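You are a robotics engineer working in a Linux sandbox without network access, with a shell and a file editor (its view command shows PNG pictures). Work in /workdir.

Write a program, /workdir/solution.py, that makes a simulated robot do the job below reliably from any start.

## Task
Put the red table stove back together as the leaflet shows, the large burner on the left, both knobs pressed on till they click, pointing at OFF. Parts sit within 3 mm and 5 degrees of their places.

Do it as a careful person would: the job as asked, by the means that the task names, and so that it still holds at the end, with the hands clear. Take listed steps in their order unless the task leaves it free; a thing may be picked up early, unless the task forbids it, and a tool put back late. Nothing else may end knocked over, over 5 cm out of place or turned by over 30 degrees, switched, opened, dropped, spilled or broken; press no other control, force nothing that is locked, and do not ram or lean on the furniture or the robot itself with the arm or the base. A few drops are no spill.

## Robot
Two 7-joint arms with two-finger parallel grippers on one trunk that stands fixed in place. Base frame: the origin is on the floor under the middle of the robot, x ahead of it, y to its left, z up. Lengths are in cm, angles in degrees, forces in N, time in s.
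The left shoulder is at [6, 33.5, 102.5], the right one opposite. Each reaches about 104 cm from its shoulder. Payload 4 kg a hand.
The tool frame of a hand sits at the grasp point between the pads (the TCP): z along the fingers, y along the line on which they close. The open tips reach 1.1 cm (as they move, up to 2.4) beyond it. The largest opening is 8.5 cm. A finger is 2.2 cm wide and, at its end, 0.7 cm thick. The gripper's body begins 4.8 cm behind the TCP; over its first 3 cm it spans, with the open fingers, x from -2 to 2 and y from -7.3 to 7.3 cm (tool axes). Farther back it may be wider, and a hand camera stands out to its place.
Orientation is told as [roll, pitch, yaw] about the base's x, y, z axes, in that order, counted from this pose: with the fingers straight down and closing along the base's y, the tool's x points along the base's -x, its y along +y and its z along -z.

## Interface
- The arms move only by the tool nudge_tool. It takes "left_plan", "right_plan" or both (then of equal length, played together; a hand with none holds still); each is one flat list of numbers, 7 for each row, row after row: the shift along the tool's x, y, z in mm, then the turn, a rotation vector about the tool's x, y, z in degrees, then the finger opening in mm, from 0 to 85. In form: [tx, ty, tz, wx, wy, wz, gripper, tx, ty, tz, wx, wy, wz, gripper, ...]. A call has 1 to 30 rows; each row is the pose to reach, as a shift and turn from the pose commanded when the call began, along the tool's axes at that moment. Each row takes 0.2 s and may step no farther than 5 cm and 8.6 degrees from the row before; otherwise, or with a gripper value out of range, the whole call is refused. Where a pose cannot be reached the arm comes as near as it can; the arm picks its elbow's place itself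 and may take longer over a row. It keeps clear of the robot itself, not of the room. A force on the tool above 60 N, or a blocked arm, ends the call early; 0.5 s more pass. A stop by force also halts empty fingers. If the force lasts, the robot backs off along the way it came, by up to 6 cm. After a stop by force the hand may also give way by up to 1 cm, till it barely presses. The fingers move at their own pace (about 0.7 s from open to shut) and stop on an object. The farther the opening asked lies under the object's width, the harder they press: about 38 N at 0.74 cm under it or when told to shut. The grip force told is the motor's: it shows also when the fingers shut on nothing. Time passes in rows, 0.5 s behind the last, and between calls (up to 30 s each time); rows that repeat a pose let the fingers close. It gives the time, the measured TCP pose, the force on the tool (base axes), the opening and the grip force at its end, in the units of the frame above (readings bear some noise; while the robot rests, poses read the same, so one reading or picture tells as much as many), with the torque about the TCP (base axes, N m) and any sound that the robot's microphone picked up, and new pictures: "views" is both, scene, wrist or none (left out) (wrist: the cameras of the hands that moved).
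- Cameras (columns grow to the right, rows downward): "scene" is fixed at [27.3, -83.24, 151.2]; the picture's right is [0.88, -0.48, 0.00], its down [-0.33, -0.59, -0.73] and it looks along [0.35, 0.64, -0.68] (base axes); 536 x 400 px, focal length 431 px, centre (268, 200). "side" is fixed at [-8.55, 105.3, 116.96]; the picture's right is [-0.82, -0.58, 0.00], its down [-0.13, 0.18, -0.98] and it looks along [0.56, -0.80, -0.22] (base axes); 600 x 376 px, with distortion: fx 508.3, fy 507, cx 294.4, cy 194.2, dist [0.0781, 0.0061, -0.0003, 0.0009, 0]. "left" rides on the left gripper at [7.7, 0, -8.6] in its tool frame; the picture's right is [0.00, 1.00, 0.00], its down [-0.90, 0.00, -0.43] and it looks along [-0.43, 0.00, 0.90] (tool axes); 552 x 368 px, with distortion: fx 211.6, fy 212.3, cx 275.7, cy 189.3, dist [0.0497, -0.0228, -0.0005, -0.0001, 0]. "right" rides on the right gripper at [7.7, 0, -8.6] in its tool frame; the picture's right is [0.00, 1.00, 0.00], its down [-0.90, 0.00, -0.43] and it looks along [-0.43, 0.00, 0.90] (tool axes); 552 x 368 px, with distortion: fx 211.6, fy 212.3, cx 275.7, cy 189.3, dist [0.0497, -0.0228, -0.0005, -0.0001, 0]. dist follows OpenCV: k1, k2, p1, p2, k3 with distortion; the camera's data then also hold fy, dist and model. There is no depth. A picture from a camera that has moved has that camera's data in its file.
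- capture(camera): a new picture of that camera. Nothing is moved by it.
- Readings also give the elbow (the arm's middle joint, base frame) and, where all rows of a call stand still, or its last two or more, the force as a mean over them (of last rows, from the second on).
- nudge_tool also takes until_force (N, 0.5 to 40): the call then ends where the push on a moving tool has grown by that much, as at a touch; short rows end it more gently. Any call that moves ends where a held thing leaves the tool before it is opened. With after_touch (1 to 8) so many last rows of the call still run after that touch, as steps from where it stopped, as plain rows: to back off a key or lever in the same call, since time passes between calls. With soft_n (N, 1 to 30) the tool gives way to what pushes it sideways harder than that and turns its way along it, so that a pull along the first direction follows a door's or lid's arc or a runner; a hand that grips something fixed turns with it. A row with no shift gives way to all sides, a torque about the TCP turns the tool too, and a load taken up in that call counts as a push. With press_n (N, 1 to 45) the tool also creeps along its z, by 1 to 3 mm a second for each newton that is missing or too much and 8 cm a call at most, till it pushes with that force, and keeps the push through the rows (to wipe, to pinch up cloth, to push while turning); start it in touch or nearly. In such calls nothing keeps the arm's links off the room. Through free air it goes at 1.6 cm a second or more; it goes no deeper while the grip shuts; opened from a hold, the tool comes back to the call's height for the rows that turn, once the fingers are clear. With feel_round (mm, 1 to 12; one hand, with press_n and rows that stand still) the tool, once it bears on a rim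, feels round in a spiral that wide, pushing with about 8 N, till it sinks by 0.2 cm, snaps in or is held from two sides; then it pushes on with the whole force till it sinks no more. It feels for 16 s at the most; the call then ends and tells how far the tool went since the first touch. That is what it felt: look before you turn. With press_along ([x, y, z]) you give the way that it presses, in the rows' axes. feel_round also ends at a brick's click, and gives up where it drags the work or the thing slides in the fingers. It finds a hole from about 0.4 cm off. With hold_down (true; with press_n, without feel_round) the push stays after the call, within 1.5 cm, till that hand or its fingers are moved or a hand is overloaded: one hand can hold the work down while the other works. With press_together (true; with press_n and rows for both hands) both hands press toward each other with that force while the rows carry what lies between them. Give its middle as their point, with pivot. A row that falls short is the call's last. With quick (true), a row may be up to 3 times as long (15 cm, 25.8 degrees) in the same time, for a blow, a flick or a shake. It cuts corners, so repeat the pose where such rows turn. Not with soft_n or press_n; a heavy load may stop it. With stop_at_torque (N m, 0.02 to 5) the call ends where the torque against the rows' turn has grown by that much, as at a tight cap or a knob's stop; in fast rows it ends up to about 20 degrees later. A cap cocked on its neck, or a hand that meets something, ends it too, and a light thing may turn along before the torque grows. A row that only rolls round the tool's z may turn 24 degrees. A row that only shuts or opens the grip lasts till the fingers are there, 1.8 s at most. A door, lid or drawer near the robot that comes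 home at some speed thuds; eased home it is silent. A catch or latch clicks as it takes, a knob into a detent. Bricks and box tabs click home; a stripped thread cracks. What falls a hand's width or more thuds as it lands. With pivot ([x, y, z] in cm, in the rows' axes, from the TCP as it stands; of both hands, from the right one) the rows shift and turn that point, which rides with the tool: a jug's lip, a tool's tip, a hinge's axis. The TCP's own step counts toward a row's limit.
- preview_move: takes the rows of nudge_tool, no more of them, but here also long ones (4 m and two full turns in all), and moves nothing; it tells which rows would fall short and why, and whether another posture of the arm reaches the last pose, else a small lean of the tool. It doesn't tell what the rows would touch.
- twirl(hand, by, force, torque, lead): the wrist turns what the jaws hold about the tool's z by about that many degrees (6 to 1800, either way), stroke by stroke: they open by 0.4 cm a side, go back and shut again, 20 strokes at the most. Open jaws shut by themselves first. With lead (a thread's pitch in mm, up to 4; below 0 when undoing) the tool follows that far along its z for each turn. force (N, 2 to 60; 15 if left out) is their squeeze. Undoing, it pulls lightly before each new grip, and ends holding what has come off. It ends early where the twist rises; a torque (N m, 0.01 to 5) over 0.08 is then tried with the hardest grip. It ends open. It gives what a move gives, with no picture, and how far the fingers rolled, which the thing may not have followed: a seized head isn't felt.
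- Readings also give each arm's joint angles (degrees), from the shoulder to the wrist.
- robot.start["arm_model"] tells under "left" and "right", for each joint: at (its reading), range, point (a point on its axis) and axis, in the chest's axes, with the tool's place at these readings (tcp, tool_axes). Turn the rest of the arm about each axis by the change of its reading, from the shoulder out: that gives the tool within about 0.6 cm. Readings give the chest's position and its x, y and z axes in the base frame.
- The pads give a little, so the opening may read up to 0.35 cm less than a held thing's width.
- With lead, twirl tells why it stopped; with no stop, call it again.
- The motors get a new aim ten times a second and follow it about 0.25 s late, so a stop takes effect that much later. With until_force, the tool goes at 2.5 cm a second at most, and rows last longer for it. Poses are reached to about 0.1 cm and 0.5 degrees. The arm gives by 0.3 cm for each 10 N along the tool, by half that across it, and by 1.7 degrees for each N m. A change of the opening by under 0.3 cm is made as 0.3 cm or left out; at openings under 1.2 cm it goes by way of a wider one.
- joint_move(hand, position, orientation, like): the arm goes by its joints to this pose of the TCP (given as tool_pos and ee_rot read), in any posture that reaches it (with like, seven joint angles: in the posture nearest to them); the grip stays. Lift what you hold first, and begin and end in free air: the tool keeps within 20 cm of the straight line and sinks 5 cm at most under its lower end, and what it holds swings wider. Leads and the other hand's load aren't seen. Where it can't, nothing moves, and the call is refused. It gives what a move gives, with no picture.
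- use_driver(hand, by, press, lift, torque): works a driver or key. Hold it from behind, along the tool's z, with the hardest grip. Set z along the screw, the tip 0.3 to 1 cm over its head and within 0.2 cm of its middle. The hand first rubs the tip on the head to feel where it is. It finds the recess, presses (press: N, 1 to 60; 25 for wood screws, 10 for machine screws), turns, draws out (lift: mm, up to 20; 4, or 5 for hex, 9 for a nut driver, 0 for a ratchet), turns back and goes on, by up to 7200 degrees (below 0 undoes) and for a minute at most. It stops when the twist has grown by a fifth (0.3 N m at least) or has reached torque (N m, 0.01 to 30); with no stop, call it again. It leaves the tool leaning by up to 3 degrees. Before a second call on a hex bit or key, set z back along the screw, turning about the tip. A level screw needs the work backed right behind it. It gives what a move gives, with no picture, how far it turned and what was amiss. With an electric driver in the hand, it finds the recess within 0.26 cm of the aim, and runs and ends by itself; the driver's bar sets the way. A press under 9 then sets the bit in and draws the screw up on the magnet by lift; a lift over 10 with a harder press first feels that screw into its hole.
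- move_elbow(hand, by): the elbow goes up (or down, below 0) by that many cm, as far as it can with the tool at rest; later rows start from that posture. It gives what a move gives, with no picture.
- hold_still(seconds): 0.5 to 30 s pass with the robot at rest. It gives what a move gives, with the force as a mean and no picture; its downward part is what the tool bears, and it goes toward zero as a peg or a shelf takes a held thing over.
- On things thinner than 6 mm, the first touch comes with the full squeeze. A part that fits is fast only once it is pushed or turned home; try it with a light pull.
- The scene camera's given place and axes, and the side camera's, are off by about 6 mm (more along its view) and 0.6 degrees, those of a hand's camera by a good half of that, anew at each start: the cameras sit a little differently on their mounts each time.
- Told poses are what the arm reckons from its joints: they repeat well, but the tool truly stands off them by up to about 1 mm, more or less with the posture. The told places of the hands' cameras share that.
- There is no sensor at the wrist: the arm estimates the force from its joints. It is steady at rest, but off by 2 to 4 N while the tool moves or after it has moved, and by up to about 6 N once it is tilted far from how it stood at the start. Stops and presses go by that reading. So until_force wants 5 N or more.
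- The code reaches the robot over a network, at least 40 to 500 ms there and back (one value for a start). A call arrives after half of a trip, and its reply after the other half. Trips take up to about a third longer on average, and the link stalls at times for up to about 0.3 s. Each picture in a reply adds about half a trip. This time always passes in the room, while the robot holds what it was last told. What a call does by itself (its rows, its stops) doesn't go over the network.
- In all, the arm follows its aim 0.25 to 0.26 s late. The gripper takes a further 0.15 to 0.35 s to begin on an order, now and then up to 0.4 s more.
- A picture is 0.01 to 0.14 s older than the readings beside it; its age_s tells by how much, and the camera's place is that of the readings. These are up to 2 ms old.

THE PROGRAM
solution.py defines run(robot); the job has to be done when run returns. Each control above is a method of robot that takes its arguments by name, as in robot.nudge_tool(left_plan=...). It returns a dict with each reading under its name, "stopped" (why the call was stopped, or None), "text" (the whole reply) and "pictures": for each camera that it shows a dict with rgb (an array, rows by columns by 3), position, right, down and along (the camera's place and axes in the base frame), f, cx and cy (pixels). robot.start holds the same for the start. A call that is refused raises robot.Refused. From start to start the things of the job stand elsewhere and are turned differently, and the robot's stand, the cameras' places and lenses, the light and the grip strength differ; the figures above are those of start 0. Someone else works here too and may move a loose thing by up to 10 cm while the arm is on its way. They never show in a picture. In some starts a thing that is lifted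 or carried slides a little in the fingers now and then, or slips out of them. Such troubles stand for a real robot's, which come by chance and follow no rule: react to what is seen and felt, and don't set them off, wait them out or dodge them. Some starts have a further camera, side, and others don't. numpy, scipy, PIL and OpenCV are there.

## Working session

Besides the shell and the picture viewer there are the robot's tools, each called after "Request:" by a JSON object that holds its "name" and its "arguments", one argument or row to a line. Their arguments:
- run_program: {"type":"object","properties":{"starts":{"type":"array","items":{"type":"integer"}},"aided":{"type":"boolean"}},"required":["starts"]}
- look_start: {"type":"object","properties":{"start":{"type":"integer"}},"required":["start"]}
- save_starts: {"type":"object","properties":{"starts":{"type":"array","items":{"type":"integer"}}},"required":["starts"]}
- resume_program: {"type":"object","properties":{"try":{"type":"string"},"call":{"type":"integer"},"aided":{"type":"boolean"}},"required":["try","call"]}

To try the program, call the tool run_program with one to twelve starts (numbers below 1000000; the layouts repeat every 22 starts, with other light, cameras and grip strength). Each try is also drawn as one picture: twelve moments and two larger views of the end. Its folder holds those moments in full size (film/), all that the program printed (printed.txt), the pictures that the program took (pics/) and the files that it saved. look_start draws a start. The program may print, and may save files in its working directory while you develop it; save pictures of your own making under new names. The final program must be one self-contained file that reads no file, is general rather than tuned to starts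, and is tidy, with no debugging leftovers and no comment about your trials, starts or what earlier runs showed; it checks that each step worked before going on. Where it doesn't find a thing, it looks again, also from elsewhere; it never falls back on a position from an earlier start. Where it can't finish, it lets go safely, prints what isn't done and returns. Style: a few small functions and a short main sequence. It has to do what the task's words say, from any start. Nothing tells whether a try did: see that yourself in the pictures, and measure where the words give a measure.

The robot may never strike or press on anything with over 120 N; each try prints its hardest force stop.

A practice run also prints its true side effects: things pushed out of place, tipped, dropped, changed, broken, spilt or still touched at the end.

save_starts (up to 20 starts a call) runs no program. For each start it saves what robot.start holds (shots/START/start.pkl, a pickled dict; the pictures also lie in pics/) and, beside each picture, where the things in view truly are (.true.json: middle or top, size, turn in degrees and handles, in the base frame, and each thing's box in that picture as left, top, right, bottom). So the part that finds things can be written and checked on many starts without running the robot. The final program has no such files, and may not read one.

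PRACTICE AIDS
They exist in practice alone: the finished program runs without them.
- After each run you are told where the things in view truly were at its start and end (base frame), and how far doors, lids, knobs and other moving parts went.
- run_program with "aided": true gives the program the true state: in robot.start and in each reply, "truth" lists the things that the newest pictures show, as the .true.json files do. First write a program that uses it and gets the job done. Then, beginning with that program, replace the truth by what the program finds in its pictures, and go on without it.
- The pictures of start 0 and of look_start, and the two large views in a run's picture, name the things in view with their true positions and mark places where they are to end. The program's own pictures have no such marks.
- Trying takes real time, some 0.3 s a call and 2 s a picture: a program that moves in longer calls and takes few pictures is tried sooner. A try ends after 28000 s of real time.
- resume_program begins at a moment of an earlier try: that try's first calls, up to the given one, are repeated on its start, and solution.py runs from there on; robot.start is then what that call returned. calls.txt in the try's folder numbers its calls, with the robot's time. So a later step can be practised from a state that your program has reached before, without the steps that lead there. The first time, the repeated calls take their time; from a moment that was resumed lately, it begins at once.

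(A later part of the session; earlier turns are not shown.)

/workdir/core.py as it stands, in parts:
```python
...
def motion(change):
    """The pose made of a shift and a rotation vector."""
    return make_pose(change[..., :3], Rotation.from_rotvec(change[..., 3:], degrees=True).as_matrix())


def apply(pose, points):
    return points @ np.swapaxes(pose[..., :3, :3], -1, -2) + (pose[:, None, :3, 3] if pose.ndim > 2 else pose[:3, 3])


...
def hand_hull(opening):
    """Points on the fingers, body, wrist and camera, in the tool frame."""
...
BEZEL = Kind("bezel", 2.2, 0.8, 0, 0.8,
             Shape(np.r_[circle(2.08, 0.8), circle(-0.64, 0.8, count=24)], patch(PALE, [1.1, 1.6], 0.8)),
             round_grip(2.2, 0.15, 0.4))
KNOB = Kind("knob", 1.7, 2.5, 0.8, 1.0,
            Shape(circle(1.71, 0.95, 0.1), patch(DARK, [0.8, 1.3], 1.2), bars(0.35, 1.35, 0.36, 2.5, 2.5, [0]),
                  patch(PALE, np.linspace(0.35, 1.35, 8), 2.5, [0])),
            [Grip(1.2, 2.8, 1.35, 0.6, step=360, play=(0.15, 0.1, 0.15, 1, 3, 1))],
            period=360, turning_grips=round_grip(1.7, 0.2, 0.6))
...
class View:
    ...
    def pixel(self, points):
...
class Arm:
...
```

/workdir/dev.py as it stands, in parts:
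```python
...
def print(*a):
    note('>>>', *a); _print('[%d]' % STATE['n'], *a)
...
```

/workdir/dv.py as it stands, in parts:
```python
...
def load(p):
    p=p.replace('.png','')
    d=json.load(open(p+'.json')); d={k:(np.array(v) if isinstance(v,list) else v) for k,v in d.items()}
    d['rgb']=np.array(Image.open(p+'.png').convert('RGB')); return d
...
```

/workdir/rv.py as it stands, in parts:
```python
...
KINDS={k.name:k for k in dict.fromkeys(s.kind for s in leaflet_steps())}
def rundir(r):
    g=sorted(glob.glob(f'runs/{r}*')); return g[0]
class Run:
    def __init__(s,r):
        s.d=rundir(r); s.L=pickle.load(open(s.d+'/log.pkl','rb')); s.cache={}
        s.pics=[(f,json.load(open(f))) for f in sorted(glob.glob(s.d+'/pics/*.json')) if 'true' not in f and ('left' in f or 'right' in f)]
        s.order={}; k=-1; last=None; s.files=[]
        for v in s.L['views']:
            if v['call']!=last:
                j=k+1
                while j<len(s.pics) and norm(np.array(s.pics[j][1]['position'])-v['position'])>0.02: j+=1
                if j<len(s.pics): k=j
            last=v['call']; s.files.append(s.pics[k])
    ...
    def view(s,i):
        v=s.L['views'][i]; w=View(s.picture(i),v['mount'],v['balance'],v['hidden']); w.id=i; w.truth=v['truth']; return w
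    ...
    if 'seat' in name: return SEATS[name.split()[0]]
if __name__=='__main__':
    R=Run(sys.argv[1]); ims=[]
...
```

View /workdir/runs/016_start8/film.png

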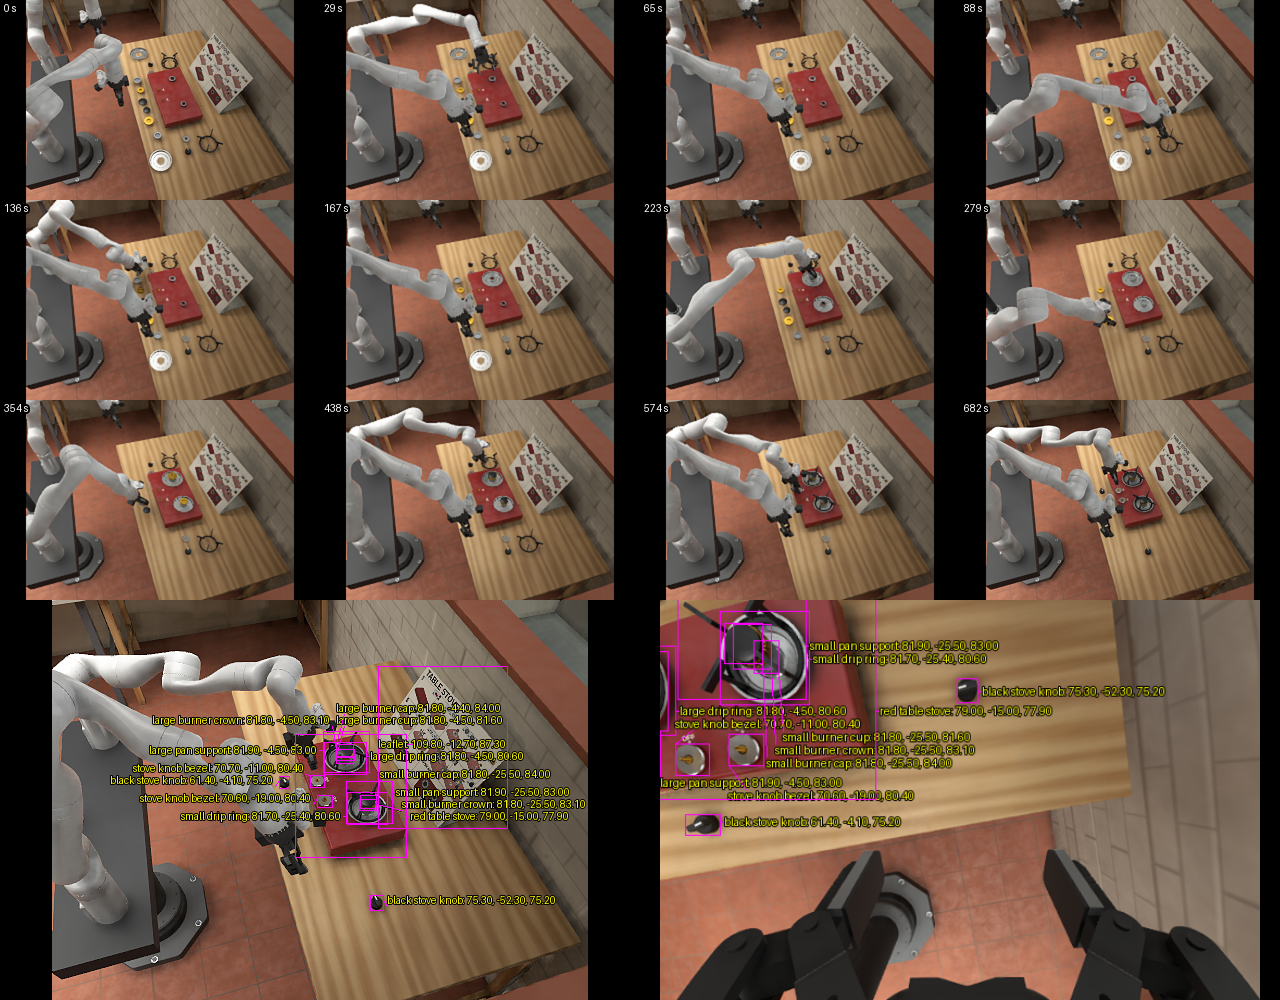

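```bash
cd /workdir && python3 rv.py 016_start8 tmp/a.png 128 129 130 131 132 136 122 125 && for r in 5 2 18; do grep -h "in_hand knob\|snap" runs/016_start$r/log.txt | sed 's/  */ /g' | cut -c1-170 | head -12; done
```

```text
[355 735s] fit in_hand knob v130 sc 0.47 sh 1.00 col 0.8 mv [-0.04 -0.05 0. ] err [-0.12 -0.01 -0.03] yaw 0.2 lean 0.4/0 
[358 745s] fit in_hand knob v131 sc 0.25 sh 1.00 col 0.8 mv [-0.03 -0.01 -0.01] err [-0.11 -0.08 -0.03] yaw 0.2 lean 0.2/0 
[361 749s] fit in_hand knob v132 sc 0.27 sh 1.00 col 0.8 mv [-0.02 -0. -0.01] err [-0.1 -0.05 -0. ] yaw -0.4 lean 0.5/1 
[363 752s] fit in_hand knob v133 sc 0.31 sh 1.00 col 0.8 mv [0. 0.01 0. ] err [-0.08 -0.05 0.02] yaw 0.1 lean 0.1/1 
[364 756s] text {'press_n': 32} ['heard: snap']
[380 787s] fit in_hand knob v138 sc 0.39 sh 1.00 col 0.7 mv [-0.05 -0.03 0.03] err [-0.07 -0.06 0.02] yaw 0.4 lean 0.6/1 
[383 797s] fit in_hand knob v139 sc 0.34 sh 1.00 col 0.7 mv [ 0. 0.01 -0. ] err [-0.11 -0.05 0.01] yaw -0.0 lean 0.1/1 
[385 800s] fit in_hand knob v140 sc 0.40 sh 1.00 col 0.8 mv [ 0.04 -0.02 0. ] err [-0.08 -0.07 -0.02] yaw 0.1 lean 0.4/1 
[387 803s] fit in_hand knob v141 sc 0.39 sh 1.00 col 0.7 mv [-0.03 -0. 0.01] err [-0.07 0.01 0.04] yaw 0.0 lean 0.5/1 
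[388 807s] text {'press_n': 32} ['heard: snap']
[346 638s] fit in_hand knob v123 sc 0.49 sh 0.90 col 1.0 mv [-0.03 0.02 -0.05] err [-0.11 -0.02 -0.02] yaw -0.7 lean 0.6/0 
[362 679s] fit in_hand knob v126 sc 0.44 sh 1.00 col 0.8 mv [-0.06 -0.04 0.03] err [ 0.09 -0.05 0.03] yaw 0.6 lean 0.8/0 
[364 683s] fit in_hand knob v127 sc 0.28 sh 0.93 col 0.7 mv [-0.02 0.05 -0.02] err [0.03 0.01 0.05] yaw 0.0 lean 0.1/1 
[367 686s] fit in_hand knob v128 sc 0.15 sh 0.93 col 0.8 mv [ 0.04 -0.03 0. ] err [ 0.12 -0.05 0.1 ] yaw 0.1 lean 0.3/1 
[370 691s] fit in_hand knob v129 sc 0.31 sh 0.97 col 0.7 mv [ 0.07 -0.04 -0.01] err [ 0.17 -0.07 0.04] yaw 0.1 lean 0.4/0 
[371 695s] text {'press_n': 32} ['heard: snap']
[385 720s] fit in_hand knob v133 sc 0.50 sh 1.00 col 0.9 mv [-0.06 -0.02 -0.06] err [ 0.11 0.02 -0.07] yaw 1.5 lean 0.0/0 
[399 750s] fit in_hand knob v136 sc 0.48 sh 0.97 col 0.8 mv [-0.03 0.03 -0.01] err [ 0.14 -0.1 -0.04] yaw 1.1 lean 0.4/0 
[401 756s] fit in_hand knob v137 sc 0.32 sh 0.97 col 0.8 mv [-0.01 -0.01 0.01] err [ 0.03 -0.04 0.03] yaw 0.4 lean 0.2/0 
[403 758s] fit in_hand knob v138 sc 0.29 sh 0.93 col 0.8 mv [-0.05 0.02 0.02] err [-0.02 -0.02 0.06] yaw 0.8 lean 0.7/0 
[405 761s] fit in_hand knob v139 sc 0.33 sh 0.97 col 0.8 mv [ 0.05 -0.02 0. ] err [ 0.07 -0.05 0.09] yaw 0.8 lean 0.5/1 
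[406 765s] text {'press_n': 32} ['heard: snap']
[391 786s] fit in_hand knob v141 sc 0.52 sh 0.97 col 0.9 mv [-0.02 -0.01 -0.12] err [-0.1 -0.04 -0.08] yaw -0.4 lean 0.6/0 
[405 819s] fit in_hand knob v144 sc 0.42 sh 1.00 col 0.7 mv [-0.07 -0.07 0.03] err [ 0.01 -0.04 0.04] yaw 0.1 lean 0.7/0 
[407 826s] fit in_hand knob v145 sc 0.23 sh 0.93 col 0.8 mv [ 0.01 0.06 -0.01] err [-0.04 -0.08 0.02] yaw 0.1 lean 0.5/0 
[409 828s] fit in_hand knob v146 sc 0.22 sh 1.00 col 0.7 mv [-0.02 -0.01 -0.01] err [-0.1 -0.01 -0.06] yaw -0.1 lean 0.3/1 
[411 831s] fit in_hand knob v147 sc 0.31 sh 1.00 col 0.7 mv [-0.03 0.02 0.01] err [-0.06 -0.07 0.05] yaw -0.6 lean 0.5/1 
[412 836s] text {'press_n': 32} ['heard: snap']
[425 863s] fit in_hand knob v151 sc 0.56 sh 0.95 col 0.9 mv [ 0.05 -0.05 -0.06] err [-0.02 -0.05 -0.05] yaw 1.9 lean 0.4/0 
[439 896s] fit in_hand knob v154 sc 0.44 sh 0.97 col 0.7 mv [ 0.01 -0.04 0.01] err [ 0.07 -0.08 0.11] yaw 0.9 lean 0.3/0 
[441 900s] fit in_hand knob v155 sc 0.33 sh 0.97 col 0.7 mv [ 0. -0.04 0. ] err [ 0.04 -0.1 -0.03] yaw 0.4 lean 0.2/1 
[444 904s] fit in_hand knob v156 sc 0.35 sh 0.97 col 0.7 mv [0.03 0.02 0.01] err [ 0.04 -0.07 0.01] yaw 0.5 lean 0.4/0 
[446 907s] fit in_hand knob v157 sc 0.29 sh 0.97 col 0.7 mv [ 0. -0.01 -0. ] err [ 0.05 -0.08 0.04] yaw 0.0 lean 0.1/0 
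[447 912s] text {'press_n': 32} ['heard: snap']
```

View /workdir/tmp/a.png

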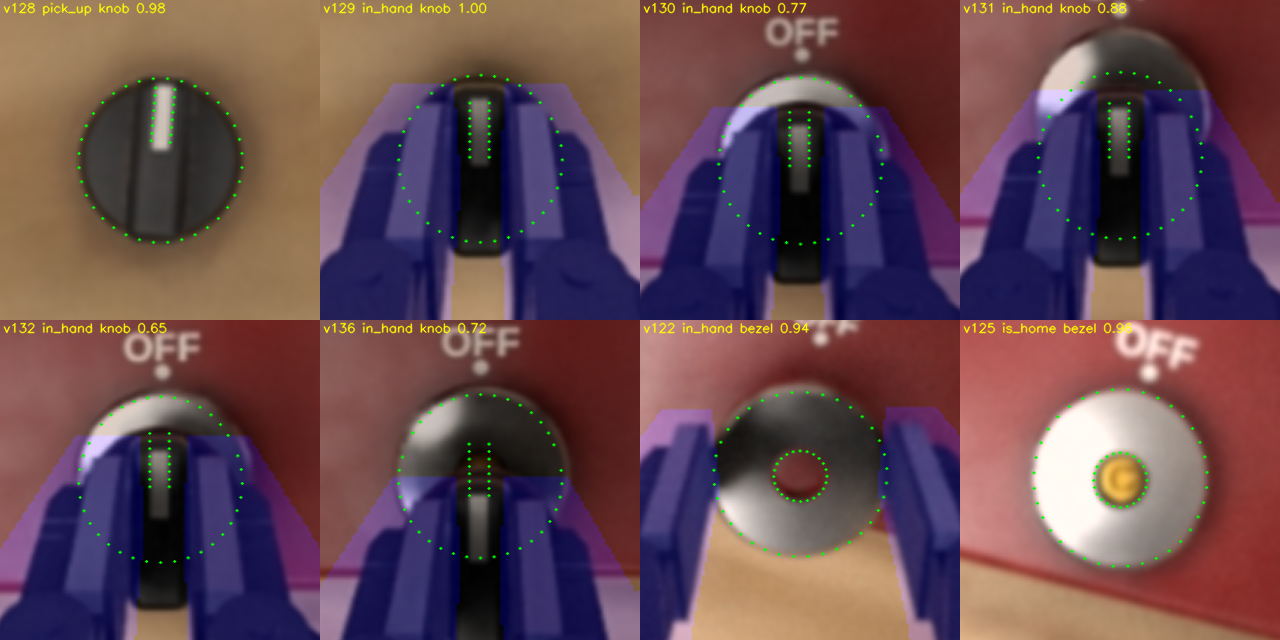

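```bash
cd /workdir && cat > t2.py <<'E'
from rv import *
for rn,ids in (('016_start8',[128]),('016_start18',[131]),('016_start5',[129,137])):
  R=Run(rn)
  for i in ids:
    fs=[f for f in R.L['fits'] if i in f['views'] and f['name']=='knob']
    if not fs: continue
    f=fs[0]; v=R.view(i)
    xs=np.arange(-0.3,2,.01); P=np.float32(v.pixel(apply(f['pose'],np.c_[xs,0*xs,0*xs+2.5])))[None]; g=cv2.remap(v.rgb[...,1].copy(),P[...,0],P[...,1],cv2.INTER_CUBIC)[0]
    d=np.gradient(g); ys=np.arange(-.5,.5,.01); P=np.float32(v.pixel(apply(f['pose'],np.c_[0*ys+.8,ys,0*ys+2.5])))[None]; e=np.gradient(cv2.remap(v.rgb[...,1].copy(),P[...,0],P[...,1],cv2.INTER_CUBIC)[0])
    print(rn,i,xs[d[:100].argmax()],xs[d.argmin()],ys[e.argmax()],ys[e.argmin()])
R=Run('016_start18')
for n in (127,129,130,362,363,364,365):
    name,kw,r=R.L['calls'][n-1]
    if name=='nudge_tool': s='left' if 'left_plan' in kw else 'right'; print(n,r[s+'_tool_pos'],r[s+'_gripper_width'],r[s+'_grip_force'],r[s+'_contact_force'])
last={}
for v in R.L['views']:
    for t in v['truth']:
        if t['name']=='small burner cup' and 120<v['call']<160 or t['name']=='black stove knob' and 355<v['call']<385:
            k=(t['name'],tuple(t['centre']),t['tilt'],t['yaw'])
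            if k not in last: last[k]=1; print(v['call'],k)
E
python3 t2.py
```

```text
016_start8 128 0.17000000000000043 1.4400000000000015 -0.13999999999999968 0.15000000000000058
016_start18 131 0.16000000000000042 1.4000000000000015 -0.1699999999999997 0.1700000000000006
016_start5 129 0.20000000000000046 1.4000000000000015 -0.18999999999999972 0.1600000000000006
016_start5 137 0.20000000000000046 1.4000000000000015 -0.13999999999999968 0.1600000000000006
127 [58.06, -40.49, 78.95] 4.39 33.5 [-0.7, -0.9, -0.4]
129 [73.15, -27.67, 86.16] 2.12 1.7 [-1.4, -1.0, 0.4]
130 [73.16, -27.68, 82.85] 0.0 23.8 [0.9, -0.8, 1.5]
362 [77.05, 35.89, 79.26] 5.04 0.1 [0.7, -2.2, -2.4]
363 [76.96, 35.99, 76.72] 5.04 0.0 [2.2, -2.2, -2.3]
364 [76.98, 35.95, 76.78] 0.0 27.2 [3.0, -1.9, -2.2]
365 [76.98, 35.95, 76.77] 1.21 0.1 [3.0, -1.9, -2.1]
122 ('small burner cup', (58.6, -40.4, 75.4), 0, -133.0)
128 ('small burner cup', (58.6, -40.5, 76.6), 0, -133.0)
135 ('small burner cup', (70.2, -30.0, 81.4), 0, -140.0)
159 ('small burner cup', (70.2, -30.0, 82.6), 0, -140.0)
356 ('black stove knob', (77.3, 36.4, 75.2), 0, 2.0)
356 ('black stove knob', (97.5, -41.7, 75.2), 0, -137.0)
368 ('black stove knob', (86.2, 40.6, 75.2), 0, 20.0)
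```

```bash
cd /workdir && cat > ev.py <<'E'
"""events of runs: displacements of parts not being handled, with the nearest approach of the hand"""
from rv import *
import re
def kind_of(n): return BEZEL if 'bezel' in n else KNOB if 'knob' in n else KINDS.get(n)
def events(rn):
    L=pickle.load(open(rundir(rn)+'/log.pkl','rb')); calls=L['calls']; lines=open(rundir(rn)+'/log.txt').read().split('\n')
    inhand=[(int(re.match(r'\[(\d+)',l)[1]),l) for l in lines if 'fit in_hand' in l]
    prev=None; out=[]
    known=[]
    for v in L['views']:
        T=[t for t in v['truth'] if kind_of(t['name']) or 'stove' in t['name'] or 'leaflet' in t['name']]
        for t in T:
            same=[k for k in known if k['name']==t['name']]
            if len(same)<(2 if 'knob' in t['name'] else 1) and all(norm(np.subtract(k['centre'],t['centre']))>1 for k in same): known.append(dict(t,call=v['call'])); continue
            k=min(same,key=lambda k:norm(np.subtract(k['centre'],t['centre']))); d=norm(np.subtract(k['centre'],t['centre'])); kind=kind_of(t['name'])
            handled=kind and any(k['call']<=n<=v['call']+1 and ('in_hand '+kind.name) in l for n,l in inhand)
            if d>0.35 and not handled:
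                gap=9e9
                if kind:
                  for n in range(k['call'],v['call']):
                    name,kw,r=calls[n]
                    if name!='nudge_tool': continue
                    s='left' if 'left_plan' in kw else 'right'; r0=[c[2] for c in calls[:n] if c[0]!='capture'][-1]; P0=Arm(type('R',(),{'start':r0}),s).pose
                    for row in np.array(kw[s+'_plan']).reshape(-1,7):
                        H=apply(P0@motion(np.r_[row[:3]/10,row[3:6]]),hand_hull(row[6]/10))-k['centre']
                        gap=min(gap,np.hypot(np.maximum(norm(H[:,:2],axis=1)-kind.radius,0),np.maximum(H[:,2]-kind.height/2,0)).min())
                out.append('  [%d-%d] %s %s -> %s (%.1f cm) tilt %s; hand gap %.1f'%(k['call'],v['call'],t['name'],k['centre'],t['centre'],d,t['tilt'],gap))
            k.update(t,call=v['call'])
    return out
if __name__=='__main__':
  for pat in sys.argv[1:]:
    for d in sorted(glob.glob(f'runs/{pat}*')):
        rn=d[5:]+'/'; print(rn); print('\n'.join(events(rn)))
E
python3 ev.py 013 015 016
```

```text
013_start5/Traceback (most recent call last):
  File "/workdir/ev.py", line 33, in <module>
    rn=d[5:]+'/'; print(rn); print('\n'.join(events(rn)))
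                                             ~~~~~~^^^^
  File "/workdir/ev.py", line 6, in events
    L=pickle.load(open(rundir(rn)+'/log.pkl','rb')); calls=L['calls']; lines=open(rundir(rn)+'/log.txt').read().split('\n')
                  ~~~~^^^^^^^^^^^^^^^^^^^^^^^^^^^^
NotADirectoryError: [Errno 20] Not a directory: 'runs/013_start5/calls.txt/log.pkl'
```

```bash
cd /workdir && sed -i "s|rn=d\[5:\]+'/'|rn=d[5:]|" ev.py && sed -i "s|g=sorted(glob.glob(f'runs/{r}\*')); return g\[0\]|g=glob.glob(f'runs/{r}') or sorted(glob.glob(f'runs/{r}*')); return g[0]|" rv.py && python3 ev.py 013 015 016
```

```text
013_start5
  [75-77] small pan support [74.8, -35.9, 76.7] -> [67.9, -39.6, 76.7] (7.8 cm) tilt 0; hand gap 3.5
  [85-88] small pan support [67.9, -39.6, 76.7] -> [69.9, -37.3, 76.7] (3.0 cm) tilt 0; hand gap 0.0
  [112-120] large drip ring [76.0, 5.8, 81.7] -> [76.9, 5.6, 80.6] (1.4 cm) tilt 0; hand gap 0.0
015_start5

016_start18
  [356-356] stove knob bezel [65.7, -11.1, 80.4] -> [65.7, -19.0, 80.4] (7.9 cm) tilt 0; hand gap 9000000000.0
  [356-358] stove knob bezel [65.7, -19.0, 80.4] -> [65.7, -11.1, 80.4] (7.9 cm) tilt 0; hand gap 3.4
  [358-358] stove knob bezel [65.7, -11.1, 80.4] -> [65.7, -19.0, 80.4] (7.9 cm) tilt 0; hand gap 9000000000.0
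  [358-361] stove knob bezel [65.7, -19.0, 80.4] -> [65.7, -11.1, 80.4] (7.9 cm) tilt 0; hand gap 3.7
  [361-361] stove knob bezel [65.7, -11.1, 80.4] -> [65.7, -19.0, 80.4] (7.9 cm) tilt 0; hand gap 9000000000.0
  [361-368] stove knob bezel [65.7, -19.0, 80.4] -> [65.7, -11.1, 80.4] (7.9 cm) tilt 0; hand gap 12.4
  [368-368] stove knob bezel [65.7, -11.1, 80.4] -> [65.7, -19.0, 80.4] (7.9 cm) tilt 0; hand gap 9000000000.0
  [361-368] black stove knob [77.3, 36.4, 75.2] -> [86.2, 40.6, 75.2] (9.8 cm) tilt 0; hand gap 0.0
  [368-370] stove knob bezel [65.7, -19.0, 80.4] -> [65.7, -11.1, 80.4] (7.9 cm) tilt 0; hand gap 14.9
  [370-370] stove knob bezel [65.7, -11.1, 80.4] -> [65.7, -19.0, 80.4] (7.9 cm) tilt 0; hand gap 9000000000.0
  [370-372] stove knob bezel [65.7, -19.0, 80.4] -> [65.7, -11.1, 80.4] (7.9 cm) tilt 0; hand gap 23.5
  [372-372] stove knob bezel [65.7, -11.1, 80.4] -> [65.7, -19.0, 80.4] (7.9 cm) tilt 0; hand gap 9000000000.0
  [372-374] stove knob bezel [65.7, -19.0, 80.4] -> [65.7, -11.1, 80.4] (7.9 cm) tilt 0; hand gap 39.2
  [374-374] stove knob bezel [65.7, -11.1, 80.4] -> [65.7, -19.0, 80.4] (7.9 cm) tilt 0; hand gap 9000000000.0
  [374-377] stove knob bezel [65.7, -19.0, 80.4] -> [65.7, -11.1, 80.4] (7.9 cm) tilt 0; hand gap 14.4
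  [377-377] stove knob bezel [65.7, -11.1, 80.4] -> [65.7, -19.0, 80.4] (7.9 cm) tilt 0; hand gap 9000000000.0
  [377-379] stove knob bezel [65.7, -19.0, 80.4] -> [65.7, -11.1, 80.4] (7.9 cm) tilt 0; hand gap 14.5
  [379-379] stove knob bezel [65.7, -11.1, 80.4] -> [65.7, -19.0, 80.4] (7.9 cm) tilt 0; hand gap 9000000000.0
  [379-381] stove knob bezel [65.7, -19.0, 80.4] -> [65.7, -11.1, 80.4] (7.9 cm) tilt 0; hand gap 19.3
  [381-381] stove knob bezel [65.7, -11.1, 80.4] -> [65.7, -19.0, 80.4] (7.9 cm) tilt 0; hand gap 9000000000.0
  [381-383] stove knob bezel [65.7, -19.0, 80.4] -> [65.7, -11.1, 80.4] (7.9 cm) tilt 0; hand gap 33.0
  [383-383] stove knob bezel [65.7, -11.1, 80.4] -> [65.7, -19.0, 80.4] (7.9 cm) tilt 0; hand gap 9000000000.0
  [383-386] stove knob bezel [65.7, -19.0, 80.4] -> [65.7, -11.1, 80.4] (7.9 cm) tilt 0; hand gap 32.1
  [386-386] stove knob bezel [65.7, -11.1, 80.4] -> [65.7, -19.0, 80.4] (7.9 cm) tilt 0; hand gap 9000000000.0
  [386-391] stove knob bezel [65.7, -19.0, 80.4] -> [65.7, -11.1, 80.4] (7.9 cm) tilt 0; hand gap 50.7
  [391-391] stove knob bezel [65.7, -11.1, 80.4] -> [65.7, -19.0, 80.4] (7.9 cm) tilt 0; hand gap 9000000000.0
  [391-398] stove knob bezel [65.7, -19.0, 80.4] -> [65.7, -11.1, 80.4] (7.9 cm) tilt 0; hand gap 5.2
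  [398-398] stove knob bezel [65.7, -11.1, 80.4] -> [65.7, -19.0, 80.4] (7.9 cm) tilt 0; hand gap 9000000000.0
  [398-400] stove knob bezel [65.7, -19.0, 80.4] -> [65.7, -11.1, 80.4] (7.9 cm) tilt 0; hand gap 5.6
  [400-400] stove knob bezel [65.7, -11.1, 80.4] -> [65.7, -19.0, 80.4] (7.9 cm) tilt 0; hand gap 9000000000.0
  [400-405] stove knob bezel [65.7, -19.0, 80.4] -> [65.7, -11.1, 80.4] (7.9 cm) tilt 0; hand gap 19.7
  [405-405] stove knob bezel [65.7, -11.1, 80.4] -> [65.7, -19.0, 80.4] (7.9 cm) tilt 0; hand gap 9000000000.0
  [405-407] stove knob bezel [65.7, -19.0, 80.4] -> [65.7, -11.1, 80.4] (7.9 cm) tilt 0; hand gap 6.1
  [407-407] stove knob bezel [65.7, -11.1, 80.4] -> [65.7, -19.0, 80.4] (7.9 cm) tilt 0; hand gap 9000000000.0
  [407-409] stove knob bezel [65.7, -19.0, 80.4] -> [65.7, -11.1, 80.4] (7.9 cm) tilt 0; hand gap 5.7
  [409-409] stove knob bezel [65.7, -11.1, 80.4] -> [65.7, -19.0, 80.4] (7.9 cm) tilt 0; hand gap 9000000000.0
  [409-411] stove knob bezel [65.7, -19.0, 80.4] -> [65.7, -11.1, 80.4] (7.9 cm) tilt 0; hand gap 5.2
  [411-411] stove knob bezel [65.7, -11.1, 80.4] -> [65.7, -19.0, 80.4] (7.9 cm) tilt 0; hand gap 9000000000.0
  [411-416] stove knob bezel [65.7, -19.0, 80.4] -> [65.7, -11.1, 80.4] (7.9 cm) tilt 0; hand gap 4.0
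  [416-416] stove knob bezel [65.7, -11.1, 80.4] -> [65.7, -19.0, 80.4] (7.9 cm) tilt 0; hand gap 9000000000.0
  [416-418] stove knob bezel [65.7, -19.0, 80.4] -> [65.7, -11.1, 80.4] (7.9 cm) tilt 0; hand gap 7.2
  [418-418] stove knob bezel [65.7, -11.1, 80.4] -> [65.7, -19.0, 80.4] (7.9 cm) tilt 0; hand gap 9000000000.0
  [418-420] stove knob bezel [65.7, -19.0, 80.4] -> [65.7, -11.1, 80.4] (7.9 cm) tilt 0; hand gap 5.7
  [420-420] stove knob bezel [65.7, -11.1, 80.4] -> [65.7, -19.0, 80.4] (7.9 cm) tilt 0; hand gap 9000000000.0
  [420-425] stove knob bezel [65.7, -19.0, 80.4] -> [65.7, -11.1, 80.4] (7.9 cm) tilt 0; hand gap 23.1
  [425-425] stove knob bezel [65.7, -11.1, 80.4] -> [65.7, -19.0, 80.4] (7.9 cm) tilt 0; hand gap 9000000000.0
  [425-432] stove knob bezel [65.7, -19.0, 80.4] -> [65.7, -11.1, 80.4] (7.9 cm) tilt 0; hand gap 3.8
  [432-432] stove knob bezel [65.7, -11.1, 80.4] -> [65.7, -19.0, 80.4] (7.9 cm) tilt 0; hand gap 9000000000.0
  [432-432] black stove knob [65.7, -11.0, 82.1] -> [55.4, -21.1, 75.2] (16.0 cm) tilt 0; hand gap 9000000000.0
  [432-434] stove knob bezel [65.7, -19.0, 80.4] -> [65.7, -11.1, 80.4] (7.9 cm) tilt 0; hand gap 5.7
  [434-434] stove knob bezel [65.7, -11.1, 80.4] -> [65.7, -19.0, 80.4] (7.9 cm) tilt 0; hand gap 9000000000.0
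  [432-434] black stove knob [55.4, -21.1, 75.2] -> [65.7, -11.0, 82.1] (16.0 cm) tilt 0; hand gap 5.8
  [434-434] black stove knob [65.7, -11.0, 82.1] -> [55.4, -21.1, 75.2] (16.0 cm) tilt 0; hand gap 9000000000.0
  [434-439] stove knob bezel [65.7, -19.0, 80.4] -> [65.7, -11.1, 80.4] (7.9 cm) tilt 0; hand gap 6.6
  [439-439] stove knob bezel [65.7, -11.1, 80.4] -> [65.7, -19.0, 80.4] (7.9 cm) tilt 0; hand gap 9000000000.0
  [439-441] stove knob bezel [65.7, -19.0, 80.4] -> [65.7, -11.1, 80.4] (7.9 cm) tilt 0; hand gap 3.5
  [441-441] stove knob bezel [65.7, -11.1, 80.4] -> [65.7, -19.0, 80.4] (7.9 cm) tilt 0; hand gap 9000000000.0
  [441-444] stove knob bezel [65.7, -19.0, 80.4] -> [65.7, -11.1, 80.4] (7.9 cm) tilt 0; hand gap 2.7
  [444-444] stove knob bezel [65.7, -11.1, 80.4] -> [65.7, -19.0, 80.4] (7.9 cm) tilt 0; hand gap 9000000000.0
  [444-446] stove knob bezel [65.7, -19.0, 80.4] -> [65.7, -11.1, 80.4] (7.9 cm) tilt 0; hand gap 1.3
  [446-446] stove knob bezel [65.7, -11.1, 80.4] -> [65.7, -19.0, 80.4] (7.9 cm) tilt 0; hand gap 9000000000.0
  [446-451] stove knob bezel [65.7, -19.0, 80.4] -> [65.7, -11.1, 80.4] (7.9 cm) tilt 0; hand gap 1.4
  [451-451] stove knob bezel [65.7, -11.1, 80.4] -> [65.7, -19.0, 80.4] (7.9 cm) tilt 0; hand gap 9000000000.0
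  [451-451] black stove knob [65.7, -11.0, 82.1] -> [65.7, -19.0, 82.1] (8.0 cm) tilt 0; hand gap 9000000000.0
  [451-453] stove knob bezel [65.7, -19.0, 80.4] -> [65.7, -11.1, 80.4] (7.9 cm) tilt 0; hand gap 7.1
  [453-453] stove knob bezel [65.7, -11.1, 80.4] -> [65.7, -19.0, 80.4] (7.9 cm) tilt 0; hand gap 9000000000.0
  [451-453] black stove knob [65.7, -19.0, 82.1] -> [65.7, -11.0, 82.1] (8.0 cm) tilt 0; hand gap 4.9
  [453-453] black stove knob [65.7, -11.0, 82.1] -> [65.7, -19.0, 82.1] (8.0 cm) tilt 0; hand gap 9000000000.0
016_start2
  [336-336] stove knob bezel [65.6, -6.0, 80.4] -> [65.7, -14.1, 80.4] (8.1 cm) tilt 0; hand gap 9000000000.0
  [336-338] stove knob bezel [65.7, -14.1, 80.4] -> [65.6, -6.0, 80.4] (8.1 cm) tilt 0; hand gap 4.7
  [338-338] stove knob bezel [65.6, -6.0, 80.4] -> [65.7, -14.1, 80.4] (8.1 cm) tilt 0; hand gap 9000000000.0
  [338-341] stove knob bezel [65.7, -14.1, 80.4] -> [65.6, -6.0, 80.4] (8.1 cm) tilt 0; hand gap 5.5
  [341-341] stove knob bezel [65.6, -6.0, 80.4] -> [65.7, -14.1, 80.4] (8.1 cm) tilt 0; hand gap 9000000000.0
  [341-346] stove knob bezel [65.7, -14.1, 80.4] -> [65.6, -6.0, 80.4] (8.1 cm) tilt 0; hand gap 29.4
  [346-346] stove knob bezel [65.6, -6.0, 80.4] -> [65.7, -14.1, 80.4] (8.1 cm) tilt 0; hand gap 9000000000.0
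  [346-354] stove knob bezel [65.7, -14.1, 80.4] -> [65.6, -6.0, 80.4] (8.1 cm) tilt 0; hand gap 5.2
  [354-354] stove knob bezel [65.6, -6.0, 80.4] -> [65.7, -14.1, 80.4] (8.1 cm) tilt 0; hand gap 9000000000.0
  [354-356] stove knob bezel [65.7, -14.1, 80.4] -> [65.6, -6.0, 80.4] (8.1 cm) tilt 0; hand gap 5.4
  [356-356] stove knob bezel [65.6, -6.0, 80.4] -> [65.7, -14.1, 80.4] (8.1 cm) tilt 0; hand gap 9000000000.0
  [356-362] stove knob bezel [65.7, -14.1, 80.4] -> [65.6, -6.0, 80.4] (8.1 cm) tilt 0; hand gap 12.7
  [362-362] stove knob bezel [65.6, -6.0, 80.4] -> [65.7, -14.1, 80.4] (8.1 cm) tilt 0; hand gap 9000000000.0
  [362-364] stove knob bezel [65.7, -14.1, 80.4] -> [65.6, -6.0, 80.4] (8.1 cm) tilt 0; hand gap 6.1
  [364-364] stove knob bezel [65.6, -6.0, 80.4] -> [65.7, -14.1, 80.4] (8.1 cm) tilt 0; hand gap 9000000000.0
  [364-367] stove knob bezel [65.7, -14.1, 80.4] -> [65.6, -6.0, 80.4] (8.1 cm) tilt 0; hand gap 5.7
  [367-367] stove knob bezel [65.6, -6.0, 80.4] -> [65.7, -14.1, 80.4] (8.1 cm) tilt 0; hand gap 9000000000.0
  [367-370] stove knob bezel [65.7, -14.1, 80.4] -> [65.6, -6.0, 80.4] (8.1 cm) tilt 0; hand gap 5.3
  [370-370] stove knob bezel [65.6, -6.0, 80.4] -> [65.7, -14.1, 80.4] (8.1 cm) tilt 0; hand gap 9000000000.0
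  [370-375] stove knob bezel [65.7, -14.1, 80.4] -> [65.6, -6.0, 80.4] (8.1 cm) tilt 0; hand gap 4.0
  [375-375] stove knob bezel [65.6, -6.0, 80.4] -> [65.7, -14.1, 80.4] (8.1 cm) tilt 0; hand gap 9000000000.0
  [375-377] stove knob bezel [65.7, -14.1, 80.4] -> [65.6, -6.0, 80.4] (8.1 cm) tilt 0; hand gap 7.1
  [377-377] stove knob bezel [65.6, -6.0, 80.4] -> [65.7, -14.1, 80.4] (8.1 cm) tilt 0; hand gap 9000000000.0
  [377-379] stove knob bezel [65.7, -14.1, 80.4] -> [65.6, -6.0, 80.4] (8.1 cm) tilt 0; hand gap 6.4
  [379-379] stove knob bezel [65.6, -6.0, 80.4] -> [65.7, -14.1, 80.4] (8.1 cm) tilt 0; hand gap 9000000000.0
  [379-385] stove knob bezel [65.7, -14.1, 80.4] -> [65.6, -6.0, 80.4] (8.1 cm) tilt 0; hand gap 40.2
  [385-385] stove knob bezel [65.6, -6.0, 80.4] -> [65.7, -14.1, 80.4] (8.1 cm) tilt 0; hand gap 9000000000.0
  [385-392] stove knob bezel [65.7, -14.1, 80.4] -> [65.6, -6.0, 80.4] (8.1 cm) tilt 0; hand gap 3.7
  [392-392] stove knob bezel [65.6, -6.0, 80.4] -> [65.7, -14.1, 80.4] (8.1 cm) tilt 0; hand gap 9000000000.0
  [392-394] stove knob bezel [65.7, -14.1, 80.4] -> [65.6, -6.0, 80.4] (8.1 cm) tilt 0; hand gap 4.9
  [394-394] stove knob bezel [65.6, -6.0, 80.4] -> [65.7, -14.1, 80.4] (8.1 cm) tilt 0; hand gap 9000000000.0
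  [394-399] stove knob bezel [65.7, -14.1, 80.4] -> [65.6, -6.0, 80.4] (8.1 cm) tilt 0; hand gap 23.2
  [399-399] stove knob bezel [65.6, -6.0, 80.4] -> [65.7, -14.1, 80.4] (8.1 cm) tilt 0; hand gap 9000000000.0
  [399-401] stove knob bezel [65.7, -14.1, 80.4] -> [65.6, -6.0, 80.4] (8.1 cm) tilt 0; hand gap 3.5
  [401-401] stove knob bezel [65.6, -6.0, 80.4] -> [65.7, -14.1, 80.4] (8.1 cm) tilt 0; hand gap 9000000000.0
  [401-403] stove knob bezel [65.7, -14.1, 80.4] -> [65.6, -6.0, 80.4] (8.1 cm) tilt 0; hand gap 2.7
  [403-403] stove knob bezel [65.6, -6.0, 80.4] -> [65.7, -14.1, 80.4] (8.1 cm) tilt 0; hand gap 9000000000.0
  [403-405] stove knob bezel [65.7, -14.1, 80.4] -> [65.6, -6.0, 80.4] (8.1 cm) tilt 0; hand gap 1.3
  [405-405] stove knob bezel [65.6, -6.0, 80.4] -> [65.7, -14.1, 80.4] (8.1 cm) tilt 0; hand gap 9000000000.0
  [405-410] stove knob bezel [65.7, -14.1, 80.4] -> [65.6, -6.0, 80.4] (8.1 cm) tilt 0; hand gap 1.2
  [410-410] stove knob bezel [65.6, -6.0, 80.4] -> [65.7, -14.1, 80.4] (8.1 cm) tilt 0; hand gap 9000000000.0
  [410-410] black stove knob [65.7, -6.0, 82.1] -> [65.7, -14.0, 82.1] (8.0 cm) tilt 0; hand gap 9000000000.0
  [410-412] stove knob bezel [65.7, -14.1, 80.4] -> [65.6, -6.0, 80.4] (8.1 cm) tilt 0; hand gap 7.1
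  [412-412] stove knob bezel [65.6, -6.0, 80.4] -> [65.7, -14.1, 80.4] (8.1 cm) tilt 0; hand gap 9000000000.0
  [410-412] black stove knob [65.7, -14.0, 82.1] -> [65.7, -6.0, 82.1] (8.0 cm) tilt 0; hand gap 4.8
  [412-412] black stove knob [65.7, -6.0, 82.1] -> [65.7, -14.0, 82.1] (8.0 cm) tilt 0; hand gap 9000000000.0
016_start5
  [213-216] large burner crown [76.8, 5.7, 83.1] -> [76.6, 5.4, 83.1] (0.4 cm) tilt 0; hand gap 0.0
  [343-343] stove knob bezel [65.7, -1.0, 80.4] -> [65.7, -9.0, 80.4] (8.0 cm) tilt 0; hand gap 9000000000.0
  [343-345] stove knob bezel [65.7, -9.0, 80.4] -> [65.7, -1.0, 80.4] (8.0 cm) tilt 0; hand gap 4.8
  [345-345] stove knob bezel [65.7, -1.0, 80.4] -> [65.7, -9.0, 80.4] (8.0 cm) tilt 0; hand gap 9000000000.0
  [345-348] stove knob bezel [65.7, -9.0, 80.4] -> [65.7, -1.0, 80.4] (8.0 cm) tilt 0; hand gap 5.2
  [348-348] stove knob bezel [65.7, -1.0, 80.4] -> [65.7, -9.0, 80.4] (8.0 cm) tilt 0; hand gap 9000000000.0
  [348-350] stove knob bezel [65.7, -9.0, 80.4] -> [65.7, -1.0, 80.4] (8.0 cm) tilt 0; hand gap 5.5
  [350-350] stove knob bezel [65.7, -1.0, 80.4] -> [65.7, -9.0, 80.4] (8.0 cm) tilt 0; hand gap 9000000000.0
  [350-355] stove knob bezel [65.7, -9.0, 80.4] -> [65.7, -1.0, 80.4] (8.0 cm) tilt 0; hand gap 39.6
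  [355-355] stove knob bezel [65.7, -1.0, 80.4] -> [65.7, -9.0, 80.4] (8.0 cm) tilt 0; hand gap 9000000000.0
  [355-358] stove knob bezel [65.7, -9.0, 80.4] -> [65.7, -1.0, 80.4] (8.0 cm) tilt 0; hand gap 6.2
  [358-358] stove knob bezel [65.7, -1.0, 80.4] -> [65.7, -9.0, 80.4] (8.0 cm) tilt 0; hand gap 9000000000.0
  [358-361] stove knob bezel [65.7, -9.0, 80.4] -> [65.7, -1.0, 80.4] (8.0 cm) tilt 0; hand gap 5.8
  [361-361] stove knob bezel [65.7, -1.0, 80.4] -> [65.7, -9.0, 80.4] (8.0 cm) tilt 0; hand gap 9000000000.0
  [361-363] stove knob bezel [65.7, -9.0, 80.4] -> [65.7, -1.0, 80.4] (8.0 cm) tilt 0; hand gap 5.3
  [363-363] stove knob bezel [65.7, -1.0, 80.4] -> [65.7, -9.0, 80.4] (8.0 cm) tilt 0; hand gap 9000000000.0
  [363-368] stove knob bezel [65.7, -9.0, 80.4] -> [65.7, -1.0, 80.4] (8.0 cm) tilt 0; hand gap 4.0
  [368-368] stove knob bezel [65.7, -1.0, 80.4] -> [65.7, -9.0, 80.4] (8.0 cm) tilt 0; hand gap 9000000000.0
  [368-370] stove knob bezel [65.7, -9.0, 80.4] -> [65.7, -1.0, 80.4] (8.0 cm) tilt 0; hand gap 7.1
  [370-370] stove knob bezel [65.7, -1.0, 80.4] -> [65.7, -9.0, 80.4] (8.0 cm) tilt 0; hand gap 9000000000.0
  [370-373] stove knob bezel [65.7, -9.0, 80.4] -> [65.7, -1.0, 80.4] (8.0 cm) tilt 0; hand gap 5.1
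  [373-373] stove knob bezel [65.7, -1.0, 80.4] -> [65.7, -9.0, 80.4] (8.0 cm) tilt 0; hand gap 9000000000.0
  [373-375] stove knob bezel [65.7, -9.0, 80.4] -> [65.7, -1.0, 80.4] (8.0 cm) tilt 0; hand gap 4.2
  [375-375] stove knob bezel [65.7, -1.0, 80.4] -> [65.7, -9.0, 80.4] (8.0 cm) tilt 0; hand gap 9000000000.0
  [375-380] stove knob bezel [65.7, -9.0, 80.4] -> [65.7, -1.0, 80.4] (8.0 cm) tilt 0; hand gap 32.6
  [380-380] stove knob bezel [65.7, -1.0, 80.4] -> [65.7, -9.0, 80.4] (8.0 cm) tilt 0; hand gap 9000000000.0
  [380-383] stove knob bezel [65.7, -9.0, 80.4] -> [65.7, -1.0, 80.4] (8.0 cm) tilt 0; hand gap 3.5
  [383-383] stove knob bezel [65.7, -1.0, 80.4] -> [65.7, -9.0, 80.4] (8.0 cm) tilt 0; hand gap 9000000000.0
  [383-385] stove knob bezel [65.7, -9.0, 80.4] -> [65.7, -1.0, 80.4] (8.0 cm) tilt 0; hand gap 2.8
  [385-385] stove knob bezel [65.7, -1.0, 80.4] -> [65.7, -9.0, 80.4] (8.0 cm) tilt 0; hand gap 9000000000.0
  [385-387] stove knob bezel [65.7, -9.0, 80.4] -> [65.7, -1.0, 80.4] (8.0 cm) tilt 0; hand gap 1.3
  [387-387] stove knob bezel [65.7, -1.0, 80.4] -> [65.7, -9.0, 80.4] (8.0 cm) tilt 0; hand gap 9000000000.0
  [387-392] stove knob bezel [65.7, -9.0, 80.4] -> [65.7, -1.0, 80.4] (8.0 cm) tilt 0; hand gap 1.4
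  [392-392] stove knob bezel [65.7, -1.0, 80.4] -> [65.7, -9.0, 80.4] (8.0 cm) tilt 0; hand gap 9000000000.0
  [392-392] black stove knob [65.7, -1.0, 82.1] -> [65.7, -9.0, 82.1] (8.0 cm) tilt 0; hand gap 9000000000.0
  [392-394] stove knob bezel [65.7, -9.0, 80.4] -> [65.7, -1.0, 80.4] (8.0 cm) tilt 0; hand gap 6.5
  [394-394] stove knob bezel [65.7, -1.0, 80.4] -> [65.7, -9.0, 80.4] (8.0 cm) tilt 0; hand gap 9000000000.0
  [392-394] black stove knob [65.7, -9.0, 82.1] -> [65.7, -1.0, 82.1] (8.0 cm) tilt 0; hand gap 4.3
  [394-394] black stove knob [65.7, -1.0, 82.1] -> [65.7, -9.0, 82.1] (8.0 cm) tilt 0; hand gap 9000000000.0
016_start8
  [347-347] stove knob bezel [70.7, -11.0, 80.4] -> [70.6, -19.0, 80.4] (8.0 cm) tilt 0; hand gap 9000000000.0
  [347-349] stove knob bezel [70.6, -19.0, 80.4] -> [70.7, -11.0, 80.4] (8.0 cm) tilt 0; hand gap 4.7
  [349-349] stove knob bezel [70.7, -11.0, 80.4] -> [70.6, -19.0, 80.4] (8.0 cm) tilt 0; hand gap 9000000000.0
  [349-352] stove knob bezel [70.6, -19.0, 80.4] -> [70.7, -11.0, 80.4] (8.0 cm) tilt 0; hand gap 3.9
  [352-352] stove knob bezel [70.7, -11.0, 80.4] -> [70.6, -19.0, 80.4] (8.0 cm) tilt 0; hand gap 9000000000.0
  [352-354] stove knob bezel [70.6, -19.0, 80.4] -> [70.7, -11.0, 80.4] (8.0 cm) tilt 0; hand gap 4.3
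  [354-354] stove knob bezel [70.7, -11.0, 80.4] -> [70.6, -19.0, 80.4] (8.0 cm) tilt 0; hand gap 9000000000.0
  [354-359] stove knob bezel [70.6, -19.0, 80.4] -> [70.7, -11.0, 80.4] (8.0 cm) tilt 0; hand gap 30.0
  [359-359] stove knob bezel [70.7, -11.0, 80.4] -> [70.6, -19.0, 80.4] (8.0 cm) tilt 0; hand gap 9000000000.0
  [359-361] stove knob bezel [70.6, -19.0, 80.4] -> [70.7, -11.0, 80.4] (8.0 cm) tilt 0; hand gap 6.2
  [361-361] stove knob bezel [70.7, -11.0, 80.4] -> [70.6, -19.0, 80.4] (8.0 cm) tilt 0; hand gap 9000000000.0
  [361-365] stove knob bezel [70.6, -19.0, 80.4] -> [70.7, -11.0, 80.4] (8.0 cm) tilt 0; hand gap 5.9
  [365-365] stove knob bezel [70.7, -11.0, 80.4] -> [70.6, -19.0, 80.4] (8.0 cm) tilt 0; hand gap 9000000000.0
  [365-367] stove knob bezel [70.6, -19.0, 80.4] -> [70.7, -11.0, 80.4] (8.0 cm) tilt 0; hand gap 5.8
  [367-367] stove knob bezel [70.7, -11.0, 80.4] -> [70.6, -19.0, 80.4] (8.0 cm) tilt 0; hand gap 9000000000.0
  [367-369] stove knob bezel [70.6, -19.0, 80.4] -> [70.7, -11.0, 80.4] (8.0 cm) tilt 0; hand gap 5.3
  [369-369] stove knob bezel [70.7, -11.0, 80.4] -> [70.6, -19.0, 80.4] (8.0 cm) tilt 0; hand gap 9000000000.0
  [369-371] stove knob bezel [70.6, -19.0, 80.4] -> [70.7, -11.0, 80.4] (8.0 cm) tilt 0; hand gap 5.4
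  [371-371] stove knob bezel [70.7, -11.0, 80.4] -> [70.6, -19.0, 80.4] (8.0 cm) tilt 0; hand gap 9000000000.0
  [371-374] stove knob bezel [70.6, -19.0, 80.4] -> [70.7, -11.0, 80.4] (8.0 cm) tilt 0; hand gap 5.9
  [374-374] stove knob bezel [70.7, -11.0, 80.4] -> [70.6, -19.0, 80.4] (8.0 cm) tilt 0; hand gap 9000000000.0
  [374-378] stove knob bezel [70.6, -19.0, 80.4] -> [70.7, -11.0, 80.4] (8.0 cm) tilt 0; hand gap 6.0
  [378-378] stove knob bezel [70.7, -11.0, 80.4] -> [70.6, -19.0, 80.4] (8.0 cm) tilt 0; hand gap 9000000000.0
```

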